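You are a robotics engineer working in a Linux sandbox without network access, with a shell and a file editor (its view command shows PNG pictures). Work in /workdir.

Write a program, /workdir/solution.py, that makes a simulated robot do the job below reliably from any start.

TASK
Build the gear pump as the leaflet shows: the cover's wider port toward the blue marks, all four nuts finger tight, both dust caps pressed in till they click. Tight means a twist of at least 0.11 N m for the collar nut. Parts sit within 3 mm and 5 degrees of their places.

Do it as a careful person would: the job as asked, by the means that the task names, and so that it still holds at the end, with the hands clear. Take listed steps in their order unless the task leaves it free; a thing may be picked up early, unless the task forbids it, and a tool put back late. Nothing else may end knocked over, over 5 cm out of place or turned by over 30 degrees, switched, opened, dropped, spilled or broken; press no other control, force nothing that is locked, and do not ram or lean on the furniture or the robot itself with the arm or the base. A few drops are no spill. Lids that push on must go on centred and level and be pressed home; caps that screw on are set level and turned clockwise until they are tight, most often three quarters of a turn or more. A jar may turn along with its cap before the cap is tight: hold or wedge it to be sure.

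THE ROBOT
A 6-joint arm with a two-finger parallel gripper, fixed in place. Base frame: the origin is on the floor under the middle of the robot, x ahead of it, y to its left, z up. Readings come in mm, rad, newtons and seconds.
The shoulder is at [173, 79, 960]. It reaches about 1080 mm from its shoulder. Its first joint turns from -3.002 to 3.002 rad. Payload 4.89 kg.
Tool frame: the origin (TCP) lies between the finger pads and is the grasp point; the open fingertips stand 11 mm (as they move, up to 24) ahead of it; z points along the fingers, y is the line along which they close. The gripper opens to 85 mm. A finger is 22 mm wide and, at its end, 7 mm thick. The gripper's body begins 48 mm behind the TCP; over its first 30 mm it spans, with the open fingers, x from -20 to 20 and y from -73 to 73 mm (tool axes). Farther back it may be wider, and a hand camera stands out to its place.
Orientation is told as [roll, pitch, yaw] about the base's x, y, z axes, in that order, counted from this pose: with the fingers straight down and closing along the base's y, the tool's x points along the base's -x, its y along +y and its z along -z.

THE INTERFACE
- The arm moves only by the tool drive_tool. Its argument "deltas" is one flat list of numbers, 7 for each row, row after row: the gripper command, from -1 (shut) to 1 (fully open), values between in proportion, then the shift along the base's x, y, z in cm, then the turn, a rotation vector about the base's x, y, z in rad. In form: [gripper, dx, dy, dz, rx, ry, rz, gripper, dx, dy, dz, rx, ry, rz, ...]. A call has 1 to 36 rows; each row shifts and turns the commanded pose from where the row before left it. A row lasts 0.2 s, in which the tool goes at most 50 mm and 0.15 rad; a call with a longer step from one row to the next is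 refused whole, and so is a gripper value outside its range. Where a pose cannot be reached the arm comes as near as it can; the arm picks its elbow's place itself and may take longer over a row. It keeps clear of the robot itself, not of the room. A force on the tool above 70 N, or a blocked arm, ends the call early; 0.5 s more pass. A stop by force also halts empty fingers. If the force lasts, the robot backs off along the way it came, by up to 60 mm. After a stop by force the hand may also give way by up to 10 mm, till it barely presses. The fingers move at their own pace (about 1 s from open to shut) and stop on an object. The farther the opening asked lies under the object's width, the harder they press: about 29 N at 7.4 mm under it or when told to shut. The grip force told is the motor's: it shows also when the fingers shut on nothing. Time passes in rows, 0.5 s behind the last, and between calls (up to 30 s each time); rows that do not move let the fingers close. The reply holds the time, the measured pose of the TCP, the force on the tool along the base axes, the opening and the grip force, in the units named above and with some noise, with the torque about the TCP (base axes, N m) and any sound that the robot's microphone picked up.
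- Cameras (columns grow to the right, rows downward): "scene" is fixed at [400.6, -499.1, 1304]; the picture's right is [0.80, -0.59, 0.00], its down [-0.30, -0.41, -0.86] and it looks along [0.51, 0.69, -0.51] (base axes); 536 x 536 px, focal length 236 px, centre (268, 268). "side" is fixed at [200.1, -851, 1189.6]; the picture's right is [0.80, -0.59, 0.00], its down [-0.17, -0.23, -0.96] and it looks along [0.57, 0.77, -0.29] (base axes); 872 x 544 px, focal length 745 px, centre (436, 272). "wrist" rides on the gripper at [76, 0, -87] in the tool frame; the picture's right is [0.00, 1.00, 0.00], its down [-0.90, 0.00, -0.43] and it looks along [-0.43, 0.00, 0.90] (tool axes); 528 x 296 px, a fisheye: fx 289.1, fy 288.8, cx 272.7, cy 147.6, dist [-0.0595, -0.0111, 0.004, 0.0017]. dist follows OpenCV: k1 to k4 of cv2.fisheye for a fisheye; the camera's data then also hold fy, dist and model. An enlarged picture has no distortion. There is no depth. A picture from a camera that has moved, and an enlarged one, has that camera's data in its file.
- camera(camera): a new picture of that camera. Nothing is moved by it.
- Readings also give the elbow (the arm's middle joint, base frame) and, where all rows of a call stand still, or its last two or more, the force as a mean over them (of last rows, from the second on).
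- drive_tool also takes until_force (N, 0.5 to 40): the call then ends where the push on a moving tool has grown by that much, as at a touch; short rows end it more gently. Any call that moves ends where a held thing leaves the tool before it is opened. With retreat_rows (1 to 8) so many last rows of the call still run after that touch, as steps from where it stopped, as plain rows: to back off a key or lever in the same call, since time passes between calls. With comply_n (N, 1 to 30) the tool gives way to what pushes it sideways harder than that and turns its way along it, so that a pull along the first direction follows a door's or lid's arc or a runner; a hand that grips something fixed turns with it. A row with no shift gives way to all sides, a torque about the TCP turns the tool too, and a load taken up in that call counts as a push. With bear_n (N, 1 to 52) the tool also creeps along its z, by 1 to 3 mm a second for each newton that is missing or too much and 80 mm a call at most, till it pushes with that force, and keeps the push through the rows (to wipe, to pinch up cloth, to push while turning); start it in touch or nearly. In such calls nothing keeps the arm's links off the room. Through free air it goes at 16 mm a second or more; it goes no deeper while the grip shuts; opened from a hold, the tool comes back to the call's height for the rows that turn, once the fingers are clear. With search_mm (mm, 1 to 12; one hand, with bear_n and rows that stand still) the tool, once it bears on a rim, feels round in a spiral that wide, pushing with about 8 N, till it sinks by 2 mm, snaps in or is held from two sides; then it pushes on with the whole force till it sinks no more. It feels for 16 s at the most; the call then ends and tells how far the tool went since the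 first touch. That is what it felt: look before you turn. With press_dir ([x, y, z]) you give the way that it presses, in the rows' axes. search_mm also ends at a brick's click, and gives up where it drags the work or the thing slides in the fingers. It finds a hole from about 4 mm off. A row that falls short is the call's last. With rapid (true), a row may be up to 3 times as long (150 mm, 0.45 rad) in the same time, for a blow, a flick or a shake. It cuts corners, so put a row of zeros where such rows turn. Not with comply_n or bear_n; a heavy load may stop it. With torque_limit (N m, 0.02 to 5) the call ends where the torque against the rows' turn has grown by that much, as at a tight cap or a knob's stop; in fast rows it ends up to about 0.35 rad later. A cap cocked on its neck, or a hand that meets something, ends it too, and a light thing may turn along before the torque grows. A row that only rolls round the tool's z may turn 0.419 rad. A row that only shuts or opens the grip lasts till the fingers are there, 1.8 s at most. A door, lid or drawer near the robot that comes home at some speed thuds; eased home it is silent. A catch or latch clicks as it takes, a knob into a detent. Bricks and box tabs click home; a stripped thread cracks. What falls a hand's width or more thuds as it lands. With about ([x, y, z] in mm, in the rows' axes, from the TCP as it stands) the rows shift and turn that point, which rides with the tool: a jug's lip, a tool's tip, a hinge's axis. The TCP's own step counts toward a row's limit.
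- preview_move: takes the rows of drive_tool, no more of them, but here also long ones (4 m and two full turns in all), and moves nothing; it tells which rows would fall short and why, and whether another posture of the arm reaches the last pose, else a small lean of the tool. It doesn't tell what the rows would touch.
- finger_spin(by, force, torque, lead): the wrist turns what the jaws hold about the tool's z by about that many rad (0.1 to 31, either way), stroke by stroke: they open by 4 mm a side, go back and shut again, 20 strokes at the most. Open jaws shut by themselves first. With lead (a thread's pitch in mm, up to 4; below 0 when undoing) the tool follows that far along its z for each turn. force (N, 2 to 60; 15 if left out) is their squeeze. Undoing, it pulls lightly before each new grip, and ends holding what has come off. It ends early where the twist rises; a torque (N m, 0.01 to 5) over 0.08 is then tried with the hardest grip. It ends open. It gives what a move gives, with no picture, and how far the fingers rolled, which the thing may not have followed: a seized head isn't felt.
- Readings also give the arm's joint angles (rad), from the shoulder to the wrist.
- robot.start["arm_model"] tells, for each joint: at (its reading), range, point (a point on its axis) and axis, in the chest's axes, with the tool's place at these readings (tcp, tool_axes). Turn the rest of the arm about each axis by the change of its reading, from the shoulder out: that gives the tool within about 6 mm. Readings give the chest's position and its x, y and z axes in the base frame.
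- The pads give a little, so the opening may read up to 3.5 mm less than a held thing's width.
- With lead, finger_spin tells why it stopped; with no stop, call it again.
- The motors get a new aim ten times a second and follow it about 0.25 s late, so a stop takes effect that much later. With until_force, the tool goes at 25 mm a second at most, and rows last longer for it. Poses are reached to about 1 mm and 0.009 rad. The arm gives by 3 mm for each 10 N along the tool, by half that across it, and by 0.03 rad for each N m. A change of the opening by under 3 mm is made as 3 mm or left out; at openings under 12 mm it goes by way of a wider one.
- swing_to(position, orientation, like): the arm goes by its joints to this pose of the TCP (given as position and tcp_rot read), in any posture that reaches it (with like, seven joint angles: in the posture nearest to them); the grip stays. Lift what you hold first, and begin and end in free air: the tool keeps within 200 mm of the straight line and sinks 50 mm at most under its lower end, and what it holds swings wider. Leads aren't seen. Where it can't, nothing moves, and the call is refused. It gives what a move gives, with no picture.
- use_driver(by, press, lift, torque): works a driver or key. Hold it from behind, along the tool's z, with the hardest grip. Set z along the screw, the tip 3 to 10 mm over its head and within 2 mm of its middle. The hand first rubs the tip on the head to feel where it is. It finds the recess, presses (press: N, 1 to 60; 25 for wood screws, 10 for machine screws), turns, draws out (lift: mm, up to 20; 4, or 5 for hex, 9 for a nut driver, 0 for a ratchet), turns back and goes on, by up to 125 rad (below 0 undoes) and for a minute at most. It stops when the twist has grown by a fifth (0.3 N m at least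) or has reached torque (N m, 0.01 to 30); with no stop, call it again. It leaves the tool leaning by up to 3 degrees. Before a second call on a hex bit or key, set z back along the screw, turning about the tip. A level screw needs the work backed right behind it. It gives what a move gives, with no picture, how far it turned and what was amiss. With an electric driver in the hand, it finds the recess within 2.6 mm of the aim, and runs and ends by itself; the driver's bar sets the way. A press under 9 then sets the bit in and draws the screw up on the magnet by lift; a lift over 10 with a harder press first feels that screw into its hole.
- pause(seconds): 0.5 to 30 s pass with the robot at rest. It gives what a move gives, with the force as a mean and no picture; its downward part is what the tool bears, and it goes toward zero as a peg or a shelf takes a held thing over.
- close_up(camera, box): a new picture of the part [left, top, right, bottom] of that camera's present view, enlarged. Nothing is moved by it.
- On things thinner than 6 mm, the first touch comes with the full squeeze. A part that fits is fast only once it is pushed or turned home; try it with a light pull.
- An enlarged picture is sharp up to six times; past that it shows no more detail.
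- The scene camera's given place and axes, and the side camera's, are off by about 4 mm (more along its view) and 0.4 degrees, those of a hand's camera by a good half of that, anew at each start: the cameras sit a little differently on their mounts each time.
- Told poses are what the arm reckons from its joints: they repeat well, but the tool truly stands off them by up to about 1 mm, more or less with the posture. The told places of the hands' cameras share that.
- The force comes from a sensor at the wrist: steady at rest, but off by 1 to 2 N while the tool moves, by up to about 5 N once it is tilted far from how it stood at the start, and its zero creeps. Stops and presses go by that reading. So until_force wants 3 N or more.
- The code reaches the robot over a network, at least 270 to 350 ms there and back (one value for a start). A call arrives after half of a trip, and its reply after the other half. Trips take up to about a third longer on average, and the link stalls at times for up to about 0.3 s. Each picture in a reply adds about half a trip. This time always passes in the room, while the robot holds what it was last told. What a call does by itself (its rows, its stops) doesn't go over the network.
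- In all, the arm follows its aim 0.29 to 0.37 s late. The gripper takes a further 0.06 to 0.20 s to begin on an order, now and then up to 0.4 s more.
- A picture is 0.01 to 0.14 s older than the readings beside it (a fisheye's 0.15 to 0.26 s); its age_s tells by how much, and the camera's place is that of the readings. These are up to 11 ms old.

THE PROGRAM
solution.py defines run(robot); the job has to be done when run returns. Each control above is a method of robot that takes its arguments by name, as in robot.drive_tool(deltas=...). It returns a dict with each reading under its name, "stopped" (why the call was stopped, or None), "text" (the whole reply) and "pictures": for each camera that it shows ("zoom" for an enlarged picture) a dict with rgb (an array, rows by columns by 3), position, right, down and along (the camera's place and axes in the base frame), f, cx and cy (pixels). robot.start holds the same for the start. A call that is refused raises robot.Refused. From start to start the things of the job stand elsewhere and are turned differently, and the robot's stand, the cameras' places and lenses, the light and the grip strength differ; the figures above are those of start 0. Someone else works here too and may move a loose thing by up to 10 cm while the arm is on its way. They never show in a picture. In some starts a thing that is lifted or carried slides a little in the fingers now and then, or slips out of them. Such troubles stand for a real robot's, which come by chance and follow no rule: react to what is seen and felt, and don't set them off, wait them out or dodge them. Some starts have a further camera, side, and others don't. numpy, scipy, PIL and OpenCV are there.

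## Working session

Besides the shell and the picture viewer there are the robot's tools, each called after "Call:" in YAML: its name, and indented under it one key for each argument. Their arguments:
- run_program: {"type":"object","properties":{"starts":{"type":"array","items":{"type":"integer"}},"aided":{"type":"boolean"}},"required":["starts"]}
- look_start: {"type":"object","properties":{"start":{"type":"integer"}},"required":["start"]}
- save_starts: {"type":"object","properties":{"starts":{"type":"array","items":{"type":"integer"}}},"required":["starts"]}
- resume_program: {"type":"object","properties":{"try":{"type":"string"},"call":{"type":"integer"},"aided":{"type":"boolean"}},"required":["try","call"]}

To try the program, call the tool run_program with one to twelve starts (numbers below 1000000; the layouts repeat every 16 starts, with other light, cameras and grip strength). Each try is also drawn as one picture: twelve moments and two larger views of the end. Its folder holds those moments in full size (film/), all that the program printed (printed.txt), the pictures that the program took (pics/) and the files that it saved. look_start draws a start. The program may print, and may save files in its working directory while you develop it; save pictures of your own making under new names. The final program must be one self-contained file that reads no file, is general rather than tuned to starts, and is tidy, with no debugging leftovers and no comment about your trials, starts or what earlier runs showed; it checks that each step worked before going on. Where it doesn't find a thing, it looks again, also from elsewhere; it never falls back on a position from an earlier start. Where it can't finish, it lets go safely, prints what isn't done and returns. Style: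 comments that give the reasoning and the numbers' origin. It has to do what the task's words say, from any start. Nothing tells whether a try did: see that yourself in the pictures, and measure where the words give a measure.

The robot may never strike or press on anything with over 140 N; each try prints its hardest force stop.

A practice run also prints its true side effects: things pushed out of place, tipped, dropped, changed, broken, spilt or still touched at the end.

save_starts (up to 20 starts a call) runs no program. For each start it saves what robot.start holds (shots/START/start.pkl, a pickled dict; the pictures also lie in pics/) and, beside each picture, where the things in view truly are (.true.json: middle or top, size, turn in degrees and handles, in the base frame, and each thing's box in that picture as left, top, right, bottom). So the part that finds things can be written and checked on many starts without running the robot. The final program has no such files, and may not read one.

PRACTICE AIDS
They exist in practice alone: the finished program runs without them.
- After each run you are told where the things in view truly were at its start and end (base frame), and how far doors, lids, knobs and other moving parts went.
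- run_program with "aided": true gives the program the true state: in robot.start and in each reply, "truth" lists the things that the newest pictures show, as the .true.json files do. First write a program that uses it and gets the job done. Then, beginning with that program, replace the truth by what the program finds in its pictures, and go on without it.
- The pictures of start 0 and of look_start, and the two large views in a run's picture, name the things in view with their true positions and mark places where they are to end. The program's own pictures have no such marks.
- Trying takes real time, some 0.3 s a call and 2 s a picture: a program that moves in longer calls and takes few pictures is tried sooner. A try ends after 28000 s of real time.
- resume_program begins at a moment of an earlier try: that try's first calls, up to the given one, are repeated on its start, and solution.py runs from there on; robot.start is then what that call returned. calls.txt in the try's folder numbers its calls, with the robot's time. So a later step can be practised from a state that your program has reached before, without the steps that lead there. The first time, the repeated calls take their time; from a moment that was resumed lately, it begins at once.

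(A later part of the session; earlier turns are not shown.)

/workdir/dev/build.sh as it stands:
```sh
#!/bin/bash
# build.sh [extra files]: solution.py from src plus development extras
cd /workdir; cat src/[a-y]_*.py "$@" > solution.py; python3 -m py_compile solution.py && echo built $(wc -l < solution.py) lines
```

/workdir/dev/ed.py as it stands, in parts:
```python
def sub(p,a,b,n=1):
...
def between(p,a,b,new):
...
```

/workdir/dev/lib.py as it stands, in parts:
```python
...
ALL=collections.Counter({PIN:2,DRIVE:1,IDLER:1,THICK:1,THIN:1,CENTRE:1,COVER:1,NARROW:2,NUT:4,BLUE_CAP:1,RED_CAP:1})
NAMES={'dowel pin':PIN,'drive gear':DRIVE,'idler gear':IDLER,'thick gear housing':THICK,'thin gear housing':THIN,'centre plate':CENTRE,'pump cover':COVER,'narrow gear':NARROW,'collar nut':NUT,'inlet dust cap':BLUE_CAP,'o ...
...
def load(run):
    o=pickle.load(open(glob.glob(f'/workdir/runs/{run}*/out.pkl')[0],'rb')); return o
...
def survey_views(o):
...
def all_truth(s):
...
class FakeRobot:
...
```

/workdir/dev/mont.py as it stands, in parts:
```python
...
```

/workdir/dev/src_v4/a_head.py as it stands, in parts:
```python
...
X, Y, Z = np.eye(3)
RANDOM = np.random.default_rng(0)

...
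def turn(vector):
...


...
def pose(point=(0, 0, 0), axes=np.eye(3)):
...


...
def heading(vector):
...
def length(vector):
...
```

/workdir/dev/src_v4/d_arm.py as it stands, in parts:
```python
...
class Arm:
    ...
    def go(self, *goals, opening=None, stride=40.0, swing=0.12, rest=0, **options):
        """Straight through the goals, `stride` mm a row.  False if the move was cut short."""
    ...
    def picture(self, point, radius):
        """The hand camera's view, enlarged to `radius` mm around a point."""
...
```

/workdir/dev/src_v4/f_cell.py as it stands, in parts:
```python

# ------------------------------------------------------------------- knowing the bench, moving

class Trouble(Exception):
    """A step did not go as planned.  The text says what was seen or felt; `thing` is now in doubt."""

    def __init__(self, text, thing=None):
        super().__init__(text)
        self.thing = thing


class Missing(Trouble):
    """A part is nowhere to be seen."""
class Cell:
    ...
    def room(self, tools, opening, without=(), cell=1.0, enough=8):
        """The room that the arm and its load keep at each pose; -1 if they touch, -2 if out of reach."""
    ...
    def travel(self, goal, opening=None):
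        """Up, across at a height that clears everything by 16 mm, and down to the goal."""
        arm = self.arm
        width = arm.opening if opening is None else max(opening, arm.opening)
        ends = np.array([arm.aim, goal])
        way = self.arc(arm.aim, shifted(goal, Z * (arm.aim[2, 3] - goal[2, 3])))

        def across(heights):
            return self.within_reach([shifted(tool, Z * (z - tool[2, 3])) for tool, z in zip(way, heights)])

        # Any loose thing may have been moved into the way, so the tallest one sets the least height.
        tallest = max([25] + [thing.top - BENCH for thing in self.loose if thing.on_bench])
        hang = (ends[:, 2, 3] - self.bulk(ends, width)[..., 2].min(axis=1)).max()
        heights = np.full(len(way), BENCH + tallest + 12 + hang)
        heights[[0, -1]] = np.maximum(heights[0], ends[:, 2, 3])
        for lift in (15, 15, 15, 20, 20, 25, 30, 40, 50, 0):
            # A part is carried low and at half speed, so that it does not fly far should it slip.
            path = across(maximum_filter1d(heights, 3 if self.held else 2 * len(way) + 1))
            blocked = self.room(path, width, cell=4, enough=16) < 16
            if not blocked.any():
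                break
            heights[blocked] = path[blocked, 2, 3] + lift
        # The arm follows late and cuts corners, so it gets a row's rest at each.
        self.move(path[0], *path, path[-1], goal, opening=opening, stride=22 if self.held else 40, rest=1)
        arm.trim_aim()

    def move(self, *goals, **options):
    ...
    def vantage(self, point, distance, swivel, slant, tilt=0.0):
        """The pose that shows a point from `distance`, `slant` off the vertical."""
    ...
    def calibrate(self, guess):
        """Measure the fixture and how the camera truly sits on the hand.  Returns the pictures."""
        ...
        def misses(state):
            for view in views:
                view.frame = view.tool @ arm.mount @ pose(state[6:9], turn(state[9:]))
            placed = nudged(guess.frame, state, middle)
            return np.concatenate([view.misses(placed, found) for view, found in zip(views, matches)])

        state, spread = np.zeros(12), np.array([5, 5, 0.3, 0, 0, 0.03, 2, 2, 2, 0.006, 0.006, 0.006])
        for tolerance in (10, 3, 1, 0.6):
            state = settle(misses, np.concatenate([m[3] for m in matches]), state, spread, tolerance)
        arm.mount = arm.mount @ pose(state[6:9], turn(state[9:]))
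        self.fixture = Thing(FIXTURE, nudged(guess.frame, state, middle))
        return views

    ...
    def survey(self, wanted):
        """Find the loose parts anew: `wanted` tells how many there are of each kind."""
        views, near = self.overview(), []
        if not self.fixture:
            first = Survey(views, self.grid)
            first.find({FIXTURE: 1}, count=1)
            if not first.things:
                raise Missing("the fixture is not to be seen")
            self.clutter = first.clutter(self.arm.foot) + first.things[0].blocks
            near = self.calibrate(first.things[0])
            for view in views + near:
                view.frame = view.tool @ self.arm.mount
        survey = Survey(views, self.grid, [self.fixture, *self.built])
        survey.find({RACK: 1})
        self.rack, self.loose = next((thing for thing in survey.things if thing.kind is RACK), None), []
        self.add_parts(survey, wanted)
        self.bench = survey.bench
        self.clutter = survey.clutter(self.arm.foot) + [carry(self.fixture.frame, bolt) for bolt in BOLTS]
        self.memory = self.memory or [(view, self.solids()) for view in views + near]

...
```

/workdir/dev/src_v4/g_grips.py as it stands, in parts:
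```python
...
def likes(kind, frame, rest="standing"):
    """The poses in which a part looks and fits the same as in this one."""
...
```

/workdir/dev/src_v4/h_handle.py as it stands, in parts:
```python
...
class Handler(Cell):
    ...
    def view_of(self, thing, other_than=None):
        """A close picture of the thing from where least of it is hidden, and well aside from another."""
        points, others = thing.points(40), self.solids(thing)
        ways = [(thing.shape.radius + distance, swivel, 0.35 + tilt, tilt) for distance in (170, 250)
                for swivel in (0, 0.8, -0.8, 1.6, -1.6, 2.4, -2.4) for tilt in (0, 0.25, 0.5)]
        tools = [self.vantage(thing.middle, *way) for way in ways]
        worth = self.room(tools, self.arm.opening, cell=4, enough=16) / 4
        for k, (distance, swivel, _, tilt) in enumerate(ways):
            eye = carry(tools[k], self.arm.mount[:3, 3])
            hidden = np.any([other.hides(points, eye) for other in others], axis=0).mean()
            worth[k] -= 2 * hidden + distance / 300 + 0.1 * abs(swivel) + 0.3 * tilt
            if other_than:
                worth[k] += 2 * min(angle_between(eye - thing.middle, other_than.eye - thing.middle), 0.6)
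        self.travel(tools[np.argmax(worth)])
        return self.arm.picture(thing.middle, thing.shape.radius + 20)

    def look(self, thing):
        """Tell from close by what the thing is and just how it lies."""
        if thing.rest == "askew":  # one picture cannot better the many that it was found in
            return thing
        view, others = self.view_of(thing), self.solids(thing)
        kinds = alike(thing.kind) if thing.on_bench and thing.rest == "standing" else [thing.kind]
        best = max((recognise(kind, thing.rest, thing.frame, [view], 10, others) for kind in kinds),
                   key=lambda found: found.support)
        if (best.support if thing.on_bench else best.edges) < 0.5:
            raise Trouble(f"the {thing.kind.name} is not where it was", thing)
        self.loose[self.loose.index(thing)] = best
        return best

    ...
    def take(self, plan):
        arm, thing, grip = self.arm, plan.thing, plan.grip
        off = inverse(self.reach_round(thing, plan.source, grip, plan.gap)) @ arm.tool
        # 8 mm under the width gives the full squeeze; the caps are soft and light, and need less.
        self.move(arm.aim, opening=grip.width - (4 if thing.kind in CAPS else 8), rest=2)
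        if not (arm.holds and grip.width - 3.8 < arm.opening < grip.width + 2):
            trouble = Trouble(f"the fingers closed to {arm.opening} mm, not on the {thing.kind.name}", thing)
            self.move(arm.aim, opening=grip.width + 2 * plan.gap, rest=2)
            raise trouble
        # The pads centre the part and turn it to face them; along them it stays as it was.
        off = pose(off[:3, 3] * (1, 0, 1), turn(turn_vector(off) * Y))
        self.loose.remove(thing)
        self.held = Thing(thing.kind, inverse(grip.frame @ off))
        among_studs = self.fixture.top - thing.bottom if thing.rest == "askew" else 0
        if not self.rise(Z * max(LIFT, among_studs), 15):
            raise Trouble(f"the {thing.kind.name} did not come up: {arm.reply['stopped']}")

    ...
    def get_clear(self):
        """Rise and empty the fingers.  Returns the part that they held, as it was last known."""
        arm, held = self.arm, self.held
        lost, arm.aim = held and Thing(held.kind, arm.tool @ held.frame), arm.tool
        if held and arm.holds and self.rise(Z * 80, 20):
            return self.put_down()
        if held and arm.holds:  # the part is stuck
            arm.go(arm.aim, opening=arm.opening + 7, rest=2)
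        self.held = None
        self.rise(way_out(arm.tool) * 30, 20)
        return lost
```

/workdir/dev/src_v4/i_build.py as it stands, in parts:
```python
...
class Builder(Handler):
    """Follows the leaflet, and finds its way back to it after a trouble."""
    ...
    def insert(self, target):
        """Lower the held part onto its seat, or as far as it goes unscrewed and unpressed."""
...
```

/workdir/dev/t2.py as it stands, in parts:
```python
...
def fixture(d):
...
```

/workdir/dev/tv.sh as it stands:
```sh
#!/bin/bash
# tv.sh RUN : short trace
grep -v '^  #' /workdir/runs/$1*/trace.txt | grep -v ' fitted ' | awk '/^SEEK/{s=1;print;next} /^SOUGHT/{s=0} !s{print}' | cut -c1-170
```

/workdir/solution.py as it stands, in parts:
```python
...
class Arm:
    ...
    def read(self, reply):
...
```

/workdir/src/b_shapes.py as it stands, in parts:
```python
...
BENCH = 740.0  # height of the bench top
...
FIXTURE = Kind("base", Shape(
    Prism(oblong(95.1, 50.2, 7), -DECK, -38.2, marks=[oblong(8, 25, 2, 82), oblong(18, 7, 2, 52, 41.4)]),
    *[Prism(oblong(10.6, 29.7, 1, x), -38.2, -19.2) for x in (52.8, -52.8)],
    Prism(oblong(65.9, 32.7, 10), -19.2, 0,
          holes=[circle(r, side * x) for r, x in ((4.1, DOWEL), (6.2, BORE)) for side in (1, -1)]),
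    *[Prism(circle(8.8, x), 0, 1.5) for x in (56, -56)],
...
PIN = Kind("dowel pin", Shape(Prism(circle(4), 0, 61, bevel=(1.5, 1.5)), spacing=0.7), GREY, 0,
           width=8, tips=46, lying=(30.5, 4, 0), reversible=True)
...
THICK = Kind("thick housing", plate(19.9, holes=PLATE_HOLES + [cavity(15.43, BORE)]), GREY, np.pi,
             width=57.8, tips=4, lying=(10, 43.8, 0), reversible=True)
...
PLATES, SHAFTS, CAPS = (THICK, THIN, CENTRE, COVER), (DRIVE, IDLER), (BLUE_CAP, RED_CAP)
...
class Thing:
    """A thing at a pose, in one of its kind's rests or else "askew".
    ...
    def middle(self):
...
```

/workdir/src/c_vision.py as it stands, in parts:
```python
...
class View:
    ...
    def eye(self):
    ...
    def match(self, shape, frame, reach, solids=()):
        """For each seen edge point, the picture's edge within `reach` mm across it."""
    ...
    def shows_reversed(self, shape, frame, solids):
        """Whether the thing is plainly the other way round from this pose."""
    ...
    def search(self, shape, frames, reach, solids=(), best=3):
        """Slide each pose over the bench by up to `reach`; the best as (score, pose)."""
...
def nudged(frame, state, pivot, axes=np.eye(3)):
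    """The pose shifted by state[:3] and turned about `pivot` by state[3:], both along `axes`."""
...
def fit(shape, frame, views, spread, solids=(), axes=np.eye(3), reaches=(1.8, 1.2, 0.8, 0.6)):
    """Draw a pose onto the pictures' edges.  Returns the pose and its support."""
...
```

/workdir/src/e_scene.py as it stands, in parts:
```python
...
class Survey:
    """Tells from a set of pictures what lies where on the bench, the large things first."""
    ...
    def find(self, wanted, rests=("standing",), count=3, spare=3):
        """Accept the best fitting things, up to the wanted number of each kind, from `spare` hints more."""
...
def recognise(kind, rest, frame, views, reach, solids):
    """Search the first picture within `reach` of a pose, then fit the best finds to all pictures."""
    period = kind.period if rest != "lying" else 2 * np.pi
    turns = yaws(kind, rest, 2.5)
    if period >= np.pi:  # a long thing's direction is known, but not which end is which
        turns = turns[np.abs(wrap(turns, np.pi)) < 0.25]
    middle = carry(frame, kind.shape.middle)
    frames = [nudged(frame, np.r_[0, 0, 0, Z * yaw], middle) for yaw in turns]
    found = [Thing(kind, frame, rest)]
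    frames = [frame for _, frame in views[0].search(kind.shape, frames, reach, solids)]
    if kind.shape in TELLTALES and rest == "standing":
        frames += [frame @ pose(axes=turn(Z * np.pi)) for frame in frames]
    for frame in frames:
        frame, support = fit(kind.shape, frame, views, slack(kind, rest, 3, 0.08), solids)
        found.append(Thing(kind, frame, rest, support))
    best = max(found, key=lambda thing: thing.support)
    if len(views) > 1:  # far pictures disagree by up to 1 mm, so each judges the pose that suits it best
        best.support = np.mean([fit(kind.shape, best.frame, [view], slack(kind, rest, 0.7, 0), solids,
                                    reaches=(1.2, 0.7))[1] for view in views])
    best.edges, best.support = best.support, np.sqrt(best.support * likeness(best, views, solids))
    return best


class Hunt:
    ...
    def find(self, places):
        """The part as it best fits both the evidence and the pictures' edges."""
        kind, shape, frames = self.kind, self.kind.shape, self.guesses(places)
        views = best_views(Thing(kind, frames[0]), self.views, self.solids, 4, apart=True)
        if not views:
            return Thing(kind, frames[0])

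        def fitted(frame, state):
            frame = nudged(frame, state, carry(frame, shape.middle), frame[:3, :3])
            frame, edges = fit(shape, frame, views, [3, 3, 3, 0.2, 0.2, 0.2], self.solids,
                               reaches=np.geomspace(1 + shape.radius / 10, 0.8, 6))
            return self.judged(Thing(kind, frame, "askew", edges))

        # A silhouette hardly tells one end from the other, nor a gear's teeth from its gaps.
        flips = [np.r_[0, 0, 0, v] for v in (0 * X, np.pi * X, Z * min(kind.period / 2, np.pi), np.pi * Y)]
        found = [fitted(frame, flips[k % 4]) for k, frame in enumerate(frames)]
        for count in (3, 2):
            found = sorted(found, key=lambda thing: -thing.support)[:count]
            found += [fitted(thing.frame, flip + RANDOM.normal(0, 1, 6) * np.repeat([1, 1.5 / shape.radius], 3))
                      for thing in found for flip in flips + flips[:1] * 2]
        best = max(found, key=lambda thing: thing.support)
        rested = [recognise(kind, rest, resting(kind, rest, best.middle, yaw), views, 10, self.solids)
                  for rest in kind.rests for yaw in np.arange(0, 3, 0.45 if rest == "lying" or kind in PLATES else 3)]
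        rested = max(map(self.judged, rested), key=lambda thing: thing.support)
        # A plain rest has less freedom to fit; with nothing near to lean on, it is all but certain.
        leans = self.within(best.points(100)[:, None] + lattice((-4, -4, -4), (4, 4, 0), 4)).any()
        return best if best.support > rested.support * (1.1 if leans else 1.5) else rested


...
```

```bash
cd /workdir; dev/tv.sh 025_start93 | grep -n -A14 "TROUBLE" | head -90; grep -n -B8 -A6 "force on\|above 70\|too much force\|stopped in row 1:" runs/025_start93/trace.txt | cut -c1-330 | head -60
```

```text
93:TROUBLE a move ended early: stopped in row 9: the held thing left the tool; the commanded pose is now the measured one
94-STEP 11 collar nut
95-SEEK collar nut [ 928.73 -148.15  852.92] 170
96-SOUGHT0 27s ('lying', [908.0, -182.0, 748.0], 'z', [-0.91, -0.38, -0.14], 0.57)
97- fit64 look collar nut lying s 0.96 like 1.00 at [ 908.3 -183.   747.8] d [ 0.6 -0.9  0. ]
98- plan collar nut 0.3s None
99- plan collar nut 0.2s ('cost 0.4 gap 5.0 w 14.8 z', [0.0, -1.0, 0.0], 'swivel 0.62 0.00', 'to', [634.0, -140.0, 749.0])
100- fit65 reach_round collar nut s 0.94 d(tool) [ 0.37 -0.22  0.  ] r [ 0  0 -1]
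101:TROUBLE a move ended early: stopped in row 1: the force on the tool passed its limit at 70 N (the readings are from after the stop); the commanded pose is now the measure
102-STEP 11 collar nut
103- fit66 look collar nut lying s 0.00 like 0.00 at [ 908.3 -183.   747.8] d [0. 0. 0.]
104:TROUBLE the collar nut is not where it was
105-STEP 11 collar nut
106-SEEK collar nut [ 908.33 -182.96  747.81] 170
107-SOUGHT1 15s ('askew', [1067.0, -12.0, 866.0], 'z', [0.74, -0.08, -0.66], 0.29)
108- fit67 look collar nut standing s 0.99 like 1.00 at [ 684.6 -228.8  748.4] d [ 0.2 -0.6 -0. ]
109- plan collar nut 0.1s ('cost 0.0 gap 5.0 w 13.0 z', [0.0, 0.0, -1.0], 'swivel 0.59 0.57', 'to', [799.0, -34.0, 850.0])
110- fit68 reach_round collar nut s 0.25 d(tool) [-1.29  0.04 -0.03] r [0 0 3]
111:TROUBLE the collar nut is not where it was
112-STEP 11 collar nut
113-SURVEY
114-SURVEYED missing []
115- fit69 look collar nut standing s 0.99 like 1.00 at [ 678.1 -228.7  748.4] d [ 0.  -0.6 -0. ]
116- plan collar nut 0.1s ('cost 0.0 gap 2.5 w 13.0 z', [0.0, 0.0, -1.0], 'swivel -0.70 1.62', 'to', [799.0, -34.0, 850.0])
117- fit70 reach_round collar nut s 1.00 d(tool) [-0.37  0.11  0.01] r [0 0 1]
118- fit71 check_held collar nut s 0.99 d(tool) [0.01 0.07 0.29] r [ 0 -6  0]
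119- fit72 on_seat collar nut s 0.97 d [ 0.  -0.   6.2] r [ -3   1 431]
120- plan collar nut 0.1s ('cost 0.0 gap 5.0 w 13.0 z', [0.0, 0.0, -1.0], 'swivel -0.05 2.05', 'to', [799.0, -34.0, 856.0])
121- fit73 reach_round collar nut s 0.96 d(tool) [-0.23  0.06  0.02] r [ 0  0 25]
122- fit74 on_seat collar nut s 0.99 d [-0.   0.1  0.7] r [ -2   2 939]
123-STEP 12 collar nut
124- fit75 look collar nut standing s 0.99 like 1.00 at [553.8 129.7 748.1] d [ 0.4  0.  -0. ]
125- plan collar nut 0.1s ('cost 0.0 gap 5.0 w 13.0 z', [0.0, 0.0, -1.0], 'swivel 0.25 1.53', 'to', [799.0, 34.0, 850.0])
227- fit57 reach_round collar nut s 0.99 d(tool) [ 0.14 -0.22  0.01] r [0 0 3]
228-  #235 t593 drive_ 2  p [637.1  68.2 796. ] d [-0.1 -0.2  0.1] r [-3 -3  0] F [-0.2 -0.1 -0.4] T [ 0.03 -0.02  0.01] w 22.8 0.0  
229-  #236 t596 drive_ 7 {'until_force': 4} p [637.6  68.3 768.9] d [ 0.5 -0.1 -0.1] r [-3 -3  0] F [ 0.  -0.4 -0.4] T [ 0.05 -0.02  0.03] w 22.8 0.1  
230-  #237 t597 drive_ 3  p [637.7  68.3 769. ] d [ 0.6 -0.1 -0. ] r [2 5 0] F [-0.2 -0.3  0. ] T [ 0.05 -0.02  0.04] w 12.9 31.7  
231-  #238 t600 drive_ 8 {'until_force': 15} p [637.2  68.2 814. ] d [ 0.1 -0.2 -0. ] r [2 5 0] F [ 0.2  0.2 -0.6] T [-0.02  0.05 -0.01] w 12.9 31.7  
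232-  #239 t605 drive_ 20  p [758.8  34.7 903.5] d [ 0.   0.  -0.1] r [-4 -3 -5] F [ 0.4 -0.3 -0.5] T [0.04 0.05 0.02] w 12.9 31.6  
233- fit58 check_held collar nut s 1.00 d(tool) [-0.05  0.08 -0.07] r [ 0 -9  0]
234-  #241 t607 drive_ 2  p [758.7  34.7 903.3] d [-0.2 -0.1 -0.2] r [-2  4  2] F [-0.1  0.  -0.4] T [ 0.01 -0.03  0.  ] w 12.9 31.5  
235:  #242 t609 drive_ 6 {'until_force': 5} p [759.1  34.7 886.9] d [ 0.1 -0.2  2.8] r [0 2 2] F [-0.3 -0.5 -0.4] T [ 0.13 -0.02  0.02] w 12.9 31.8 stopped in row 6: the force on the tool changed by 
236-  #243 t639 finger 0 {'by': 8, 'lead': 1.25, 'torque': 0.2} p [759.8  34.2 885.3] d [ 0.7 -0.5 -1.6] r [   -8   -15 -1720] F [ 0.2  0.1 -0.5] T [0.01 0.02 0.01] w 21.3 0.1  ['fingers rolled: 7.994', 'strokes: 4']
237-  #244 t642 drive_ 6 {'until_force': 8} p [759.3  34.1 920. ] d [-0.5 -0.1 -0.3] r [0 0 0] F [-0.1 -0.3 -0.5] T [ 0.05  0.02 -0.01] w 21.3 0.0  
238-  #245 t643 drive_ 1  p [759.4  34.1 920.1] d [-0.4 -0.1 -0.2] r [ 0  0 -3] F [ 0.1 -0.6 -0.4] T [ 0.09  0.03 -0.01] w 21.3 0.0  
239- fit59 on_seat collar nut s 0.98 d [-0.1 -0.2  6.2] r [ -2   0 385]
240- plan collar nut 0.1s ('cost 0.0 gap 5.0 w 13.0 z', [0.0, 0.0, -1.0], 'swivel -0.19 -0.19', 'to', [759.0, 34.0, 856.0])
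241-  #247 t647 drive_ 6  p [758.4  34.7 922.2] d [-0.4  0.4 -0.3] r [-5 -2 -1] F [ 0.9 -1.  -0.5] T [0.14 0.13 0.  ] w 21.3 0.0  
--
282-  #296 t905 drive_ 15  p [ 922.  -186.6  831.3] d [-0.4 -0.   0.2] r [-2  4  4] F [ 0.3 -0.7  0.2] T [0.12 0.05 0.02] w 0.0 35.8  
283- fit64 look collar nut lying s 0.96 like 1.00 at [ 908.3 -183.   747.8] d [ 0.6 -0.9  0. ]
284- plan collar nut 0.3s None
285- plan collar nut 0.2s ('cost 0.4 gap 5.0 w 14.8 z', [0.0, -1.0, 0.0], 'swivel 0.62 0.00', 'to', [634.0, -140.0, 749.0])
286-  #298 t912 drive_ 11  p [ 900.6 -186.3  807.3] d [ 0.  -0.   0.5] r [-1 -4  0] F [-0.2 -0.6  0. ] T [ 0.12 -0.03  0.02] w 24.7 0.0  
287- fit65 reach_round collar nut s 0.94 d(tool) [ 0.37 -0.22  0.  ] r [ 0  0 -1]
288-  #300 t914 drive_ 2  p [ 899.9 -186.9  797.1] d [-0.4 -0.2  0.4] r [-1 -4 -2] F [-0.1 -0.4 -0.2] T [ 0.07 -0.02  0.02] w 24.7 0.1  
289-  #301 t916 drive_ 7 {'until_force': 4} p [ 899.8 -186.8  767.7] d [-0.4 -0.2 -0.2] r [-1 -4 -2] F [ 0.  -0.6  0.4] T [ 0.07 -0.01  0.03] w 24.7 0.0  
290:  #302 t917 drive_ 3  p [ 900.2 -187.6  770.5] d [ 0.  -1.   2.6] r [-1 -8 -3] F [-1.  -0.8  4.9] T [ 0.03 -0.03  0.  ] w 13.3 28.1 stopped in row 1: the force on the tool passed its ['stops so far: 1, the hardest at 70 N']
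291:TROUBLE a move ended early: stopped in row 1: the force on the tool passed its limit at 70 N (the readings are from after the stop); the commanded pose is now the measured one
292-STEP 11 collar nut
293-  #303 t919 drive_ 6 {'until_force': 20} p [ 900.2 -186.6  798.3] d [ 0.   0.9 -2.2] r [0 4 0] F [-0.6 -0.9 -0.2] T [ 0.12 -0.09 -0.03] w 13.3 28.2  ['stops so far: 1, the hardest at 70 N']
294-  #304 t923 drive_ 11  p [ 922.3 -186.5  829.1] d [-0.7  1.  -2. ] r [ 2 -2  1] F [ 0.3 -0.8 -0.1] T [0.12 0.05 0.01] w 13.3 28.2  ['stops so far: 1, the hardest at 70 N']
295- fit66 look collar nut lying s 0.00 like 0.00 at [ 908.3 -183.   747.8] d [0. 0. 0.]
296-TROUBLE the collar nut is not where it was
297-STEP 11 collar nut
--
338- fit70 reach_round collar nut s 1.00 d(tool) [-0.37  0.11  0.01] r [0 0 1]
339-  #372 t1089 drive_ 2  p [ 678.7 -229.   796.2] d [ 0.3 -0.  -0.1] r [-1  2  4] F [ 0.1 -0.2 -0.2] T [0.04 0.   0.03] w 17.9 0.0  ['stops so far: 1, the hardest at 70 N']
340-  #373 t1091 drive_ 7 {'until_force': 4} p [ 678.7 -229.   769.1] d [ 0.2 -0.  -0.3] r [-1  2  4] F [ 0.1 -0.7  0.4] T [0.11 0.01 0.02] w 17.9 0.0  ['stops so far: 1, the hardest at 70 N']
341-  #374 t1093 drive_ 3  p [ 678.8 -229.1  769.3] d [ 0.3 -0.1 -0.1] r [-1  2  4] F [ 0.2 -0.5  0. ] T [0.07 0.02 0.02] w 12.9 31.6  ['stops so far: 1, the hardest at 70 N']
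342-  #375 t1096 drive_ 8 {'until_force': 15} p [ 678.5 -228.7  814.5] d [0.  0.3 0.1] r [-1  2  4] F [ 0.3 -0.6  0. ] T [ 0.07  0.04 -0.01] w 12.9 31.5  ['stops so far: 1, the hardest at 70 N']
343-  #376 t1104 drive_ 31  p [798.8 -33.1 903.6] d [-0.2  0.4  0.1] r [ 5 -3  2] F [ 0.2 -0.5 -0.3] T [0.08 0.04 0.02] w 12.9 31.4  ['stops so far: 1, the hardest at 70 N']
344- fit71 check_held collar nut s 0.99 d(tool) [0.01 0.07 0.29] r [ 0 -6  0]
345-  #378 t1106 drive_ 2  p [798.8 -33.  903.5] d [-0.2  0.4 -0.2] r [4 3 2] F [ 0.  -0.4 -0.2] T [0.09 0.   0.02] w 12.9 31.7  ['stops so far: 1, the hardest at 70 N']
346:  #379 t1108 drive_ 6 {'until_force': 5} p [798.9 -33.2 886.8] d [-0.2  0.3  2.5] r [-1 -2  1] F [ 0.  -0.9  0.2] T [ 0.14 -0.03 -0.01] w 12.9 31.4 stopped in row 6: the force on the tool changed by ['stops so far: 1, the hardest at 70 N']
347-  #380 t1138 finger 0 {'by': 8, 'lead': 1.25, 'torque': 0.2} p [799.  -33.5 884.6] d [ 0.1 -0.3 -2.2] r [    0   -18 -1716] F [ 0.6 -0.7 -0.5] T [ 0.11  0.07 -0.02] w 21.3 0.0  ['stops so far: 1, the hardest at 70 N', 'fingers rolled: 7.994', 'strokes: 4']
348-  #381 t1140 drive_ 6 {'until_force': 8} p [799.2 -33.5 919.8] d [0.2 0.  0.2] r [0 0 0] F [ 0.  -0.4  0.1] T [0.06 0.   0.01] w 21.3 0.0  ['stops so far: 1, the hardest at 70 N']
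349-  #382 t1142 drive_ 1  p [799.2 -33.6 919.7] d [ 0.2 -0.1  0.1] r [0 1 0] F [ 0.2 -0.4  0.1] T [ 0.08  0.06 -0.04] w 21.3 0.1  ['stops so far: 1, the hardest at 70 N']
350- fit72 on_seat collar nut s 0.97 d [ 0.  -0.   6.2] r [ -3   1 431]
351- plan collar nut 0.1s ('cost 0.0 gap 5.0 w 13.0 z', [0.0, 0.0, -1.0], 'swivel -0.05 2.05', 'to', [799.0, -34.0, 856.0])
352-  #384 t1146 drive_ 6  p [799.3 -33.5 923.1] d [0.4 0.1 0.7] r [ 4 -2 -2] F [ 0.5 -0.6 -0.9] T [0.12 0.08 0.  ] w 21.3 0.1  ['stops so far: 1, the hardest at 70 N']
--
366- fit76 reach_round collar nut s 0.99 d(tool) [-0.35  0.02  0.01] r [0 0 6]
367-  #397 t1286 drive_ 2  p [553.5 129.7 795.2] d [-0.6 -0.2 -0.7] r [2 1 7] F [-0.2 -0.2 -0.1] T [ 0.05 -0.02  0.  ] w 23.2 0.0  ['stops so far: 1, the hardest at 70 N']
368-  #398 t1288 drive_ 7 {'until_force': 4} p [553.5 129.7 769.3] d [-0.6 -0.2  0.3] r [ 3 -1  7] F [-0.6 -0.5 -0.2] T [ 0.09 -0.08  0.01] w 23.2 0.0  ['stops so far: 1, the hardest at 70 N']
369-  #399 t1291 drive_ 3  p [553.7 129.7 768.3] d [-0.4 -0.2 -0.7] r [ 3 -1 -2] F [-0.2  0.  -0.1] T [ 0.04 -0.04  0.  ] w 12.9 34.4  ['stops so far: 1, the hardest at 70 N']
370-  #400 t1294 drive_ 8 {'until_force': 15} p [554.5 129.7 813.9] d [ 0.4 -0.2 -0.1] r [ 3 -1 -2] F [-0.1 -0.4 -1. ] T [ 0.1  -0.02 -0.01] w 12.9 14.8  ['stops so far: 1, the hardest at 70 N']
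371-  #401 t1300 drive_ 27  p [798.6  33.6 904.4] d [-0.2 -0.2  0.4] r [ 3 -5  3] F [-0.4 -0.4 -0.4] T [ 0.07 -0.03  0.01] w 12.9 35.2  ['stops so far: 1, the hardest at 70 N']
372- fit77 check_held collar nut s 0.99 d(tool) [ 0.01  0.03 -0.12] r [ 0 -6  0]
373-  #403 t1302 drive_ 2  p [798.6  33.7 904.3] d [-0.2 -0.2  0.4] r [2 2 2] F [-0.6 -0.5  0. ] T [ 0.07 -0.09  0.02] w 12.9 34.4  ['stops so far: 1, the hardest at 70 N']
374:  #404 t1304 drive_ 6 {'until_force': 5} p [799.1  34.1 886.4] d [0.2 0.3 1.9] r [ 4 -2  2] F [-0.2 -0.2  0.4] T [ 0.08 -0.01  0.01] w 12.9 34.6 stopped in row 6: the force on the tool changed by ['stops so far: 1, the hardest at 70 N']
375-  #405 t1334 finger 0 {'by': 8, 'lead': 1.25, 'torque': 0.2} p [799.4  33.9 884.1] d [ 0.3 -0.2 -2.3] r [   15     2 -1719] F [ 0.1  0.4 -0.6] T [-0.04  0.01  0.04] w 21.3 0.1  ['stops so far: 1, the hardest at 70 N', 'fingers rolled: 7.994', 'strokes: 4']
376-  #406 t1336 drive_ 6 {'until_force': 8} p [798.4  33.8 919. ] d [-1.  -0.1 -0.1] r [0 0 0] F [ 0.2 -0.4 -0.6] T [ 0.07  0.01 -0.01] w 21.3 0.0  ['stops so far: 1, the hardest at 70 N']
```

```bash
cd /workdir; cat > /tmp/e.py <<'EOF'
import sys; sys.path.insert(0,'/workdir/dev')
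from ed import *
between('f_cell','''        views, matches = [], []
        for tool, spare in zip(tools''','''        def misses(state):''','''        pictures = []
        for tool in itertools.compress(tools, self.room(tools, 0, cell=4, enough=24) >= 24):
            self.travel(tool)
            pictures.append(arm.picture(middle - Z * 10, 110))

        def borne_out(frame):
            for view in pictures:
                found, support = fit(shape, view.search(shape, [frame], 10, best=1)[0][1], [view],
                                     [3, 3, 3, 0.01, 0.01, 0.02])
                if support > 0.45:
                    yield view, view.match(shape, found, 0.8)

        # From afar the blue marks may have been hidden, so these pictures tell which end is which.
        ways = [(frame, dict(borne_out(frame))) for frame in likes(THICK, guess.frame)]
        frame, matches = max(ways, key=lambda way: len(way[1]))
        if len(matches) < 3 or len(ways[0][1]) == len(ways[1][1]):
            raise Missing("the fixture is not plain to see from close by")

''')
EOF
cat dev/ed.py; sed -n '/def calibrate/,/return views/p' src/f_cell.py | head -5
```

```text
def sub(p,a,b,n=1):
    p='/workdir/src/'+p+'.py'; s=open(p).read(); assert s.count(a)>=1,(p,a); open(p,'w').write(s.replace(a,b) if n==0 else s.replace(a,b,n))
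def between(p,a,b,new):
    p='/workdir/src/'+p+'.py'; s=open(p).read(); i=s.index(a); j=s.index(b,i) if b else len(s); open(p,'w').write(s[:i]+new+s[j:])
    def calibrate(self, guess):
        """Measure the fixture and how the camera truly sits on the hand.  Returns the pictures."""
        arm, shape, middle = self.arm, FIXTURE.shape, guess.frame[:3, 3]
        tools = [self.vantage(middle, 270, *way) for way in (
            (-1.3, 0.3), (-0.7, 0.05, -0.3), (-0.7, 0.75, 0.4), (0, 0.3), (0.7, 0.75, 0.4), (0.7, 0.05, -0.3), (1.3, 0.3))]
```

```bash
cd /workdir; cat > /tmp/e.py <<'EOF'
import sys; sys.path.insert(0,'/workdir/dev')
from ed import *
sub('a_head','''RANDOM = np.random''','''HALF_TURN = np.diag([-1.0, -1.0, 1.0, 1.0])
RANDOM = np.random''')
sub('e_scene','''frames += [frame @ pose(axes=turn(Z * np.pi)) for frame in frames]''','''frames += [frame @ HALF_TURN for frame in frames]''')
between('f_cell','''        arm, shape, middle = self.arm, FIXTURE.shape''','''        def misses(state):''','''        arm, shape, middle = self.arm, FIXTURE.shape, guess[:3, 3]
        tools = [self.vantage(middle, 270, *way) for way in (
            (-1.3, 0.3), (-0.7, 0.05, -0.3), (-0.7, 0.75, 0.4), (0, 0.3),
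            (0.7, 0.75, 0.4), (0.7, 0.05, -0.3), (1.3, 0.3))]
        found, views, matches = {}, [], []
        for tool in itertools.compress(tools, self.room(tools, 0, cell=4, enough=24) >= 24):
            self.travel(tool)
            view = arm.picture(middle - Z * 10, 110)
            found[view] = view.search(shape, [guess], 10, best=1)[0][1]
        # From afar the blue marks may have been hidden.
        way = HALF_TURN if sum(view.shows_reversed(shape, found[view], ()) for view in found) > 1 else np.eye(4)
        for view in found:
            frame, support = fit(shape, found[view] @ way, [view], [3, 3, 3, 0.01, 0.01, 0.02])
            if support > 0.45:
                views.append(view)
                matches.append(view.match(shape, frame, 0.8))
        if len(views) < 3:
            raise Missing("the fixture is not plain to see from close by")

''')
sub('f_cell','placed = nudged(guess.frame, state, middle)','placed = nudged(guess @ way, state, middle)')
sub('f_cell','Thing(FIXTURE, nudged(guess.frame, state, middle))','Thing(FIXTURE, nudged(guess @ way, state, middle))')
sub('f_cell','near = self.calibrate(first.things[0])','near = self.calibrate(first.things[0].frame)')
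sub('f_cell','''            path = across(maximum_filter1d(heights, 3 if self.held else 2 * len(way) + 1))
''','''            path = across(maximum_filter1d(np.minimum(heights, CEILING), 3 if self.held else 2 * len(way) + 1))
''')
sub('f_cell','''class Trouble(Exception):''','''CEILING = BENCH + 420  # for the TCP: well over the leaflet, and any higher the arm loses much of its reach


class Trouble(Exception):''')
sub('f_cell','''-------- knowing the bench, moving

CEILING''','''-------- knowing the bench, moving

CEILING''')
sub('h_handle','''        tools = [self.vantage(thing.middle, *way) for way in ways]
        worth = self.room(tools, self.arm.opening, cell=4, enough=16) / 4
''','''        tools = [self.vantage(thing.middle, *way) for way in ways]
        worth = self.room(tools, self.arm.opening, cell=4, enough=16) / 4
        if worth.max() < 0:
            raise Trouble(f"the camera does not get near the {thing.kind.name}", thing)
        worth[worth < 0] = -np.inf
''')
sub('h_handle','''        if (best.support if thing.on_bench else best.edges) < 0.5:
''','''        # Colours bear it out only against the bench, and even there not a pin, which mirrors the paint.
        if (best.support if thing.on_bench and thing.kind is not PIN else best.edges) < 0.5:
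''')
sub('h_handle','''        self.move(arm.aim, opening=grip.width - (4 if thing.kind in CAPS else 8), rest=2)
''','''        if not arm.go(arm.aim, opening=grip.width - (4 if thing.kind in CAPS else 8), rest=2):
            self.move(arm.aim, rest=2)  # a part that rolls between the pads levers the hand up a little
''')
sub('h_handle','''        if held and arm.holds:  # the part is stuck
''','''        if arm.holds:  # the part is stuck, or was not yet lifted
''')
sub('e_scene','''        return best if best.support > rested.support * (1.1 if leans else 1.5) else rested''','''        floats = not leans and best.bottom > BENCH + 6
        return best if best.support > rested.support * (1.1 if leans else 1.5) and not floats else rested''')
EOF
python3 /tmp/e.py; sed -n 1,25p src/f_cell.py; grep -n "calibrate" dev/*.py | head
```

```text
# ------------------------------------------------------------------- knowing the bench, moving

CEILING = BENCH + 420  # for the TCP: well over the leaflet, and any higher the arm loses much of its reach


class Trouble(Exception):
    """A step did not go as planned.  The text says what was seen or felt; `thing` is now in doubt."""

    def __init__(self, text, thing=None):
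        super().__init__(text)
        self.thing = thing


class Missing(Trouble):
    """A part is nowhere to be seen."""


class Cell:
    """The arm, and what it knows of the bench."""

    def __init__(self, robot):
        self.robot, self.arm = robot, Arm(robot)
        self.grid = Grid(self.arm.foot - (150, 1150, 0), self.arm.foot + 1200)
dev/x_dbg.py:30:    if who not in ('recognise','calibrate','<listcomp>','on_seat','fitted'):
```

```bash
cd /workdir; cat > dev/t44.py <<'EOF'
from lib import *
import os
# replay the first survey (with calibration pictures) offline
for run in sys.argv[1:]:
    o=load(run); s=int(run.split('start')[1]); c=Builder(FakeRobot(o)); m0=c.arm.mount
    n=len(survey_views(o)); n=n//4 if s==89 else n
    n=min(n,len([1 for i in range(n) if o['views'][i]['pic']['rgb'] is not None]))
    vs=[view(o,i,m0) for i in range(n)]
    c.overview=lambda: vs; it=iter(range(n,n+7)); c.travel=lambda *a,**k:None
    c.arm.picture=lambda *a: view(o,next(it),m0)
    if s==89:
        S=Survey(vs,c.grid); S.find({FIXTURE:1},count=1); c.fixture=S.things[0]
    t0=time.time()
    try: c.survey(ALL)
    except Exception as e: print(run,'EXC',repr(e)); continue
    T=all_truth(s)
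    def err(t): return min([length(np.array(x['centre'])-t.middle) for x in T if NAMES[x['name']] is t.kind],default=0)
    have=collections.Counter(t.kind for t in c.loose if err(t)<8)
    print(run,'t %.0f'%(time.time()-t0),'fixture %.2f'%heading(c.fixture.frame[:3,0]),'missing',[k.name for k in ALL-have],'false',[(t.kind.name,t.rest,t.middle.round(),round(t.support,2)) for t in c.loose if err(t)>=8],flush=True)
EOF
python3 dev/t44.py 019_start38 025_start92 025_start89 025_start103
```

```text
019_start38 t 45 fixture 1.57 missing [] false []
025_start92 t 46 fixture 1.57 missing [] false []
025_start89 t 38 fixture 1.57 missing ['narrow gear'] false [('narrow gear', 'standing', array([891., 105., 745.]), np.float64(0.74))]
025_start103 t 46 fixture 1.57 missing [] false []
```

```bash
cd /workdir; dev/build.sh dev/x_dbg.py dev/e9.py; python3 -c "import ast;ast.parse(open('solution.py').read())"
```

```text
built 2124 lines
```

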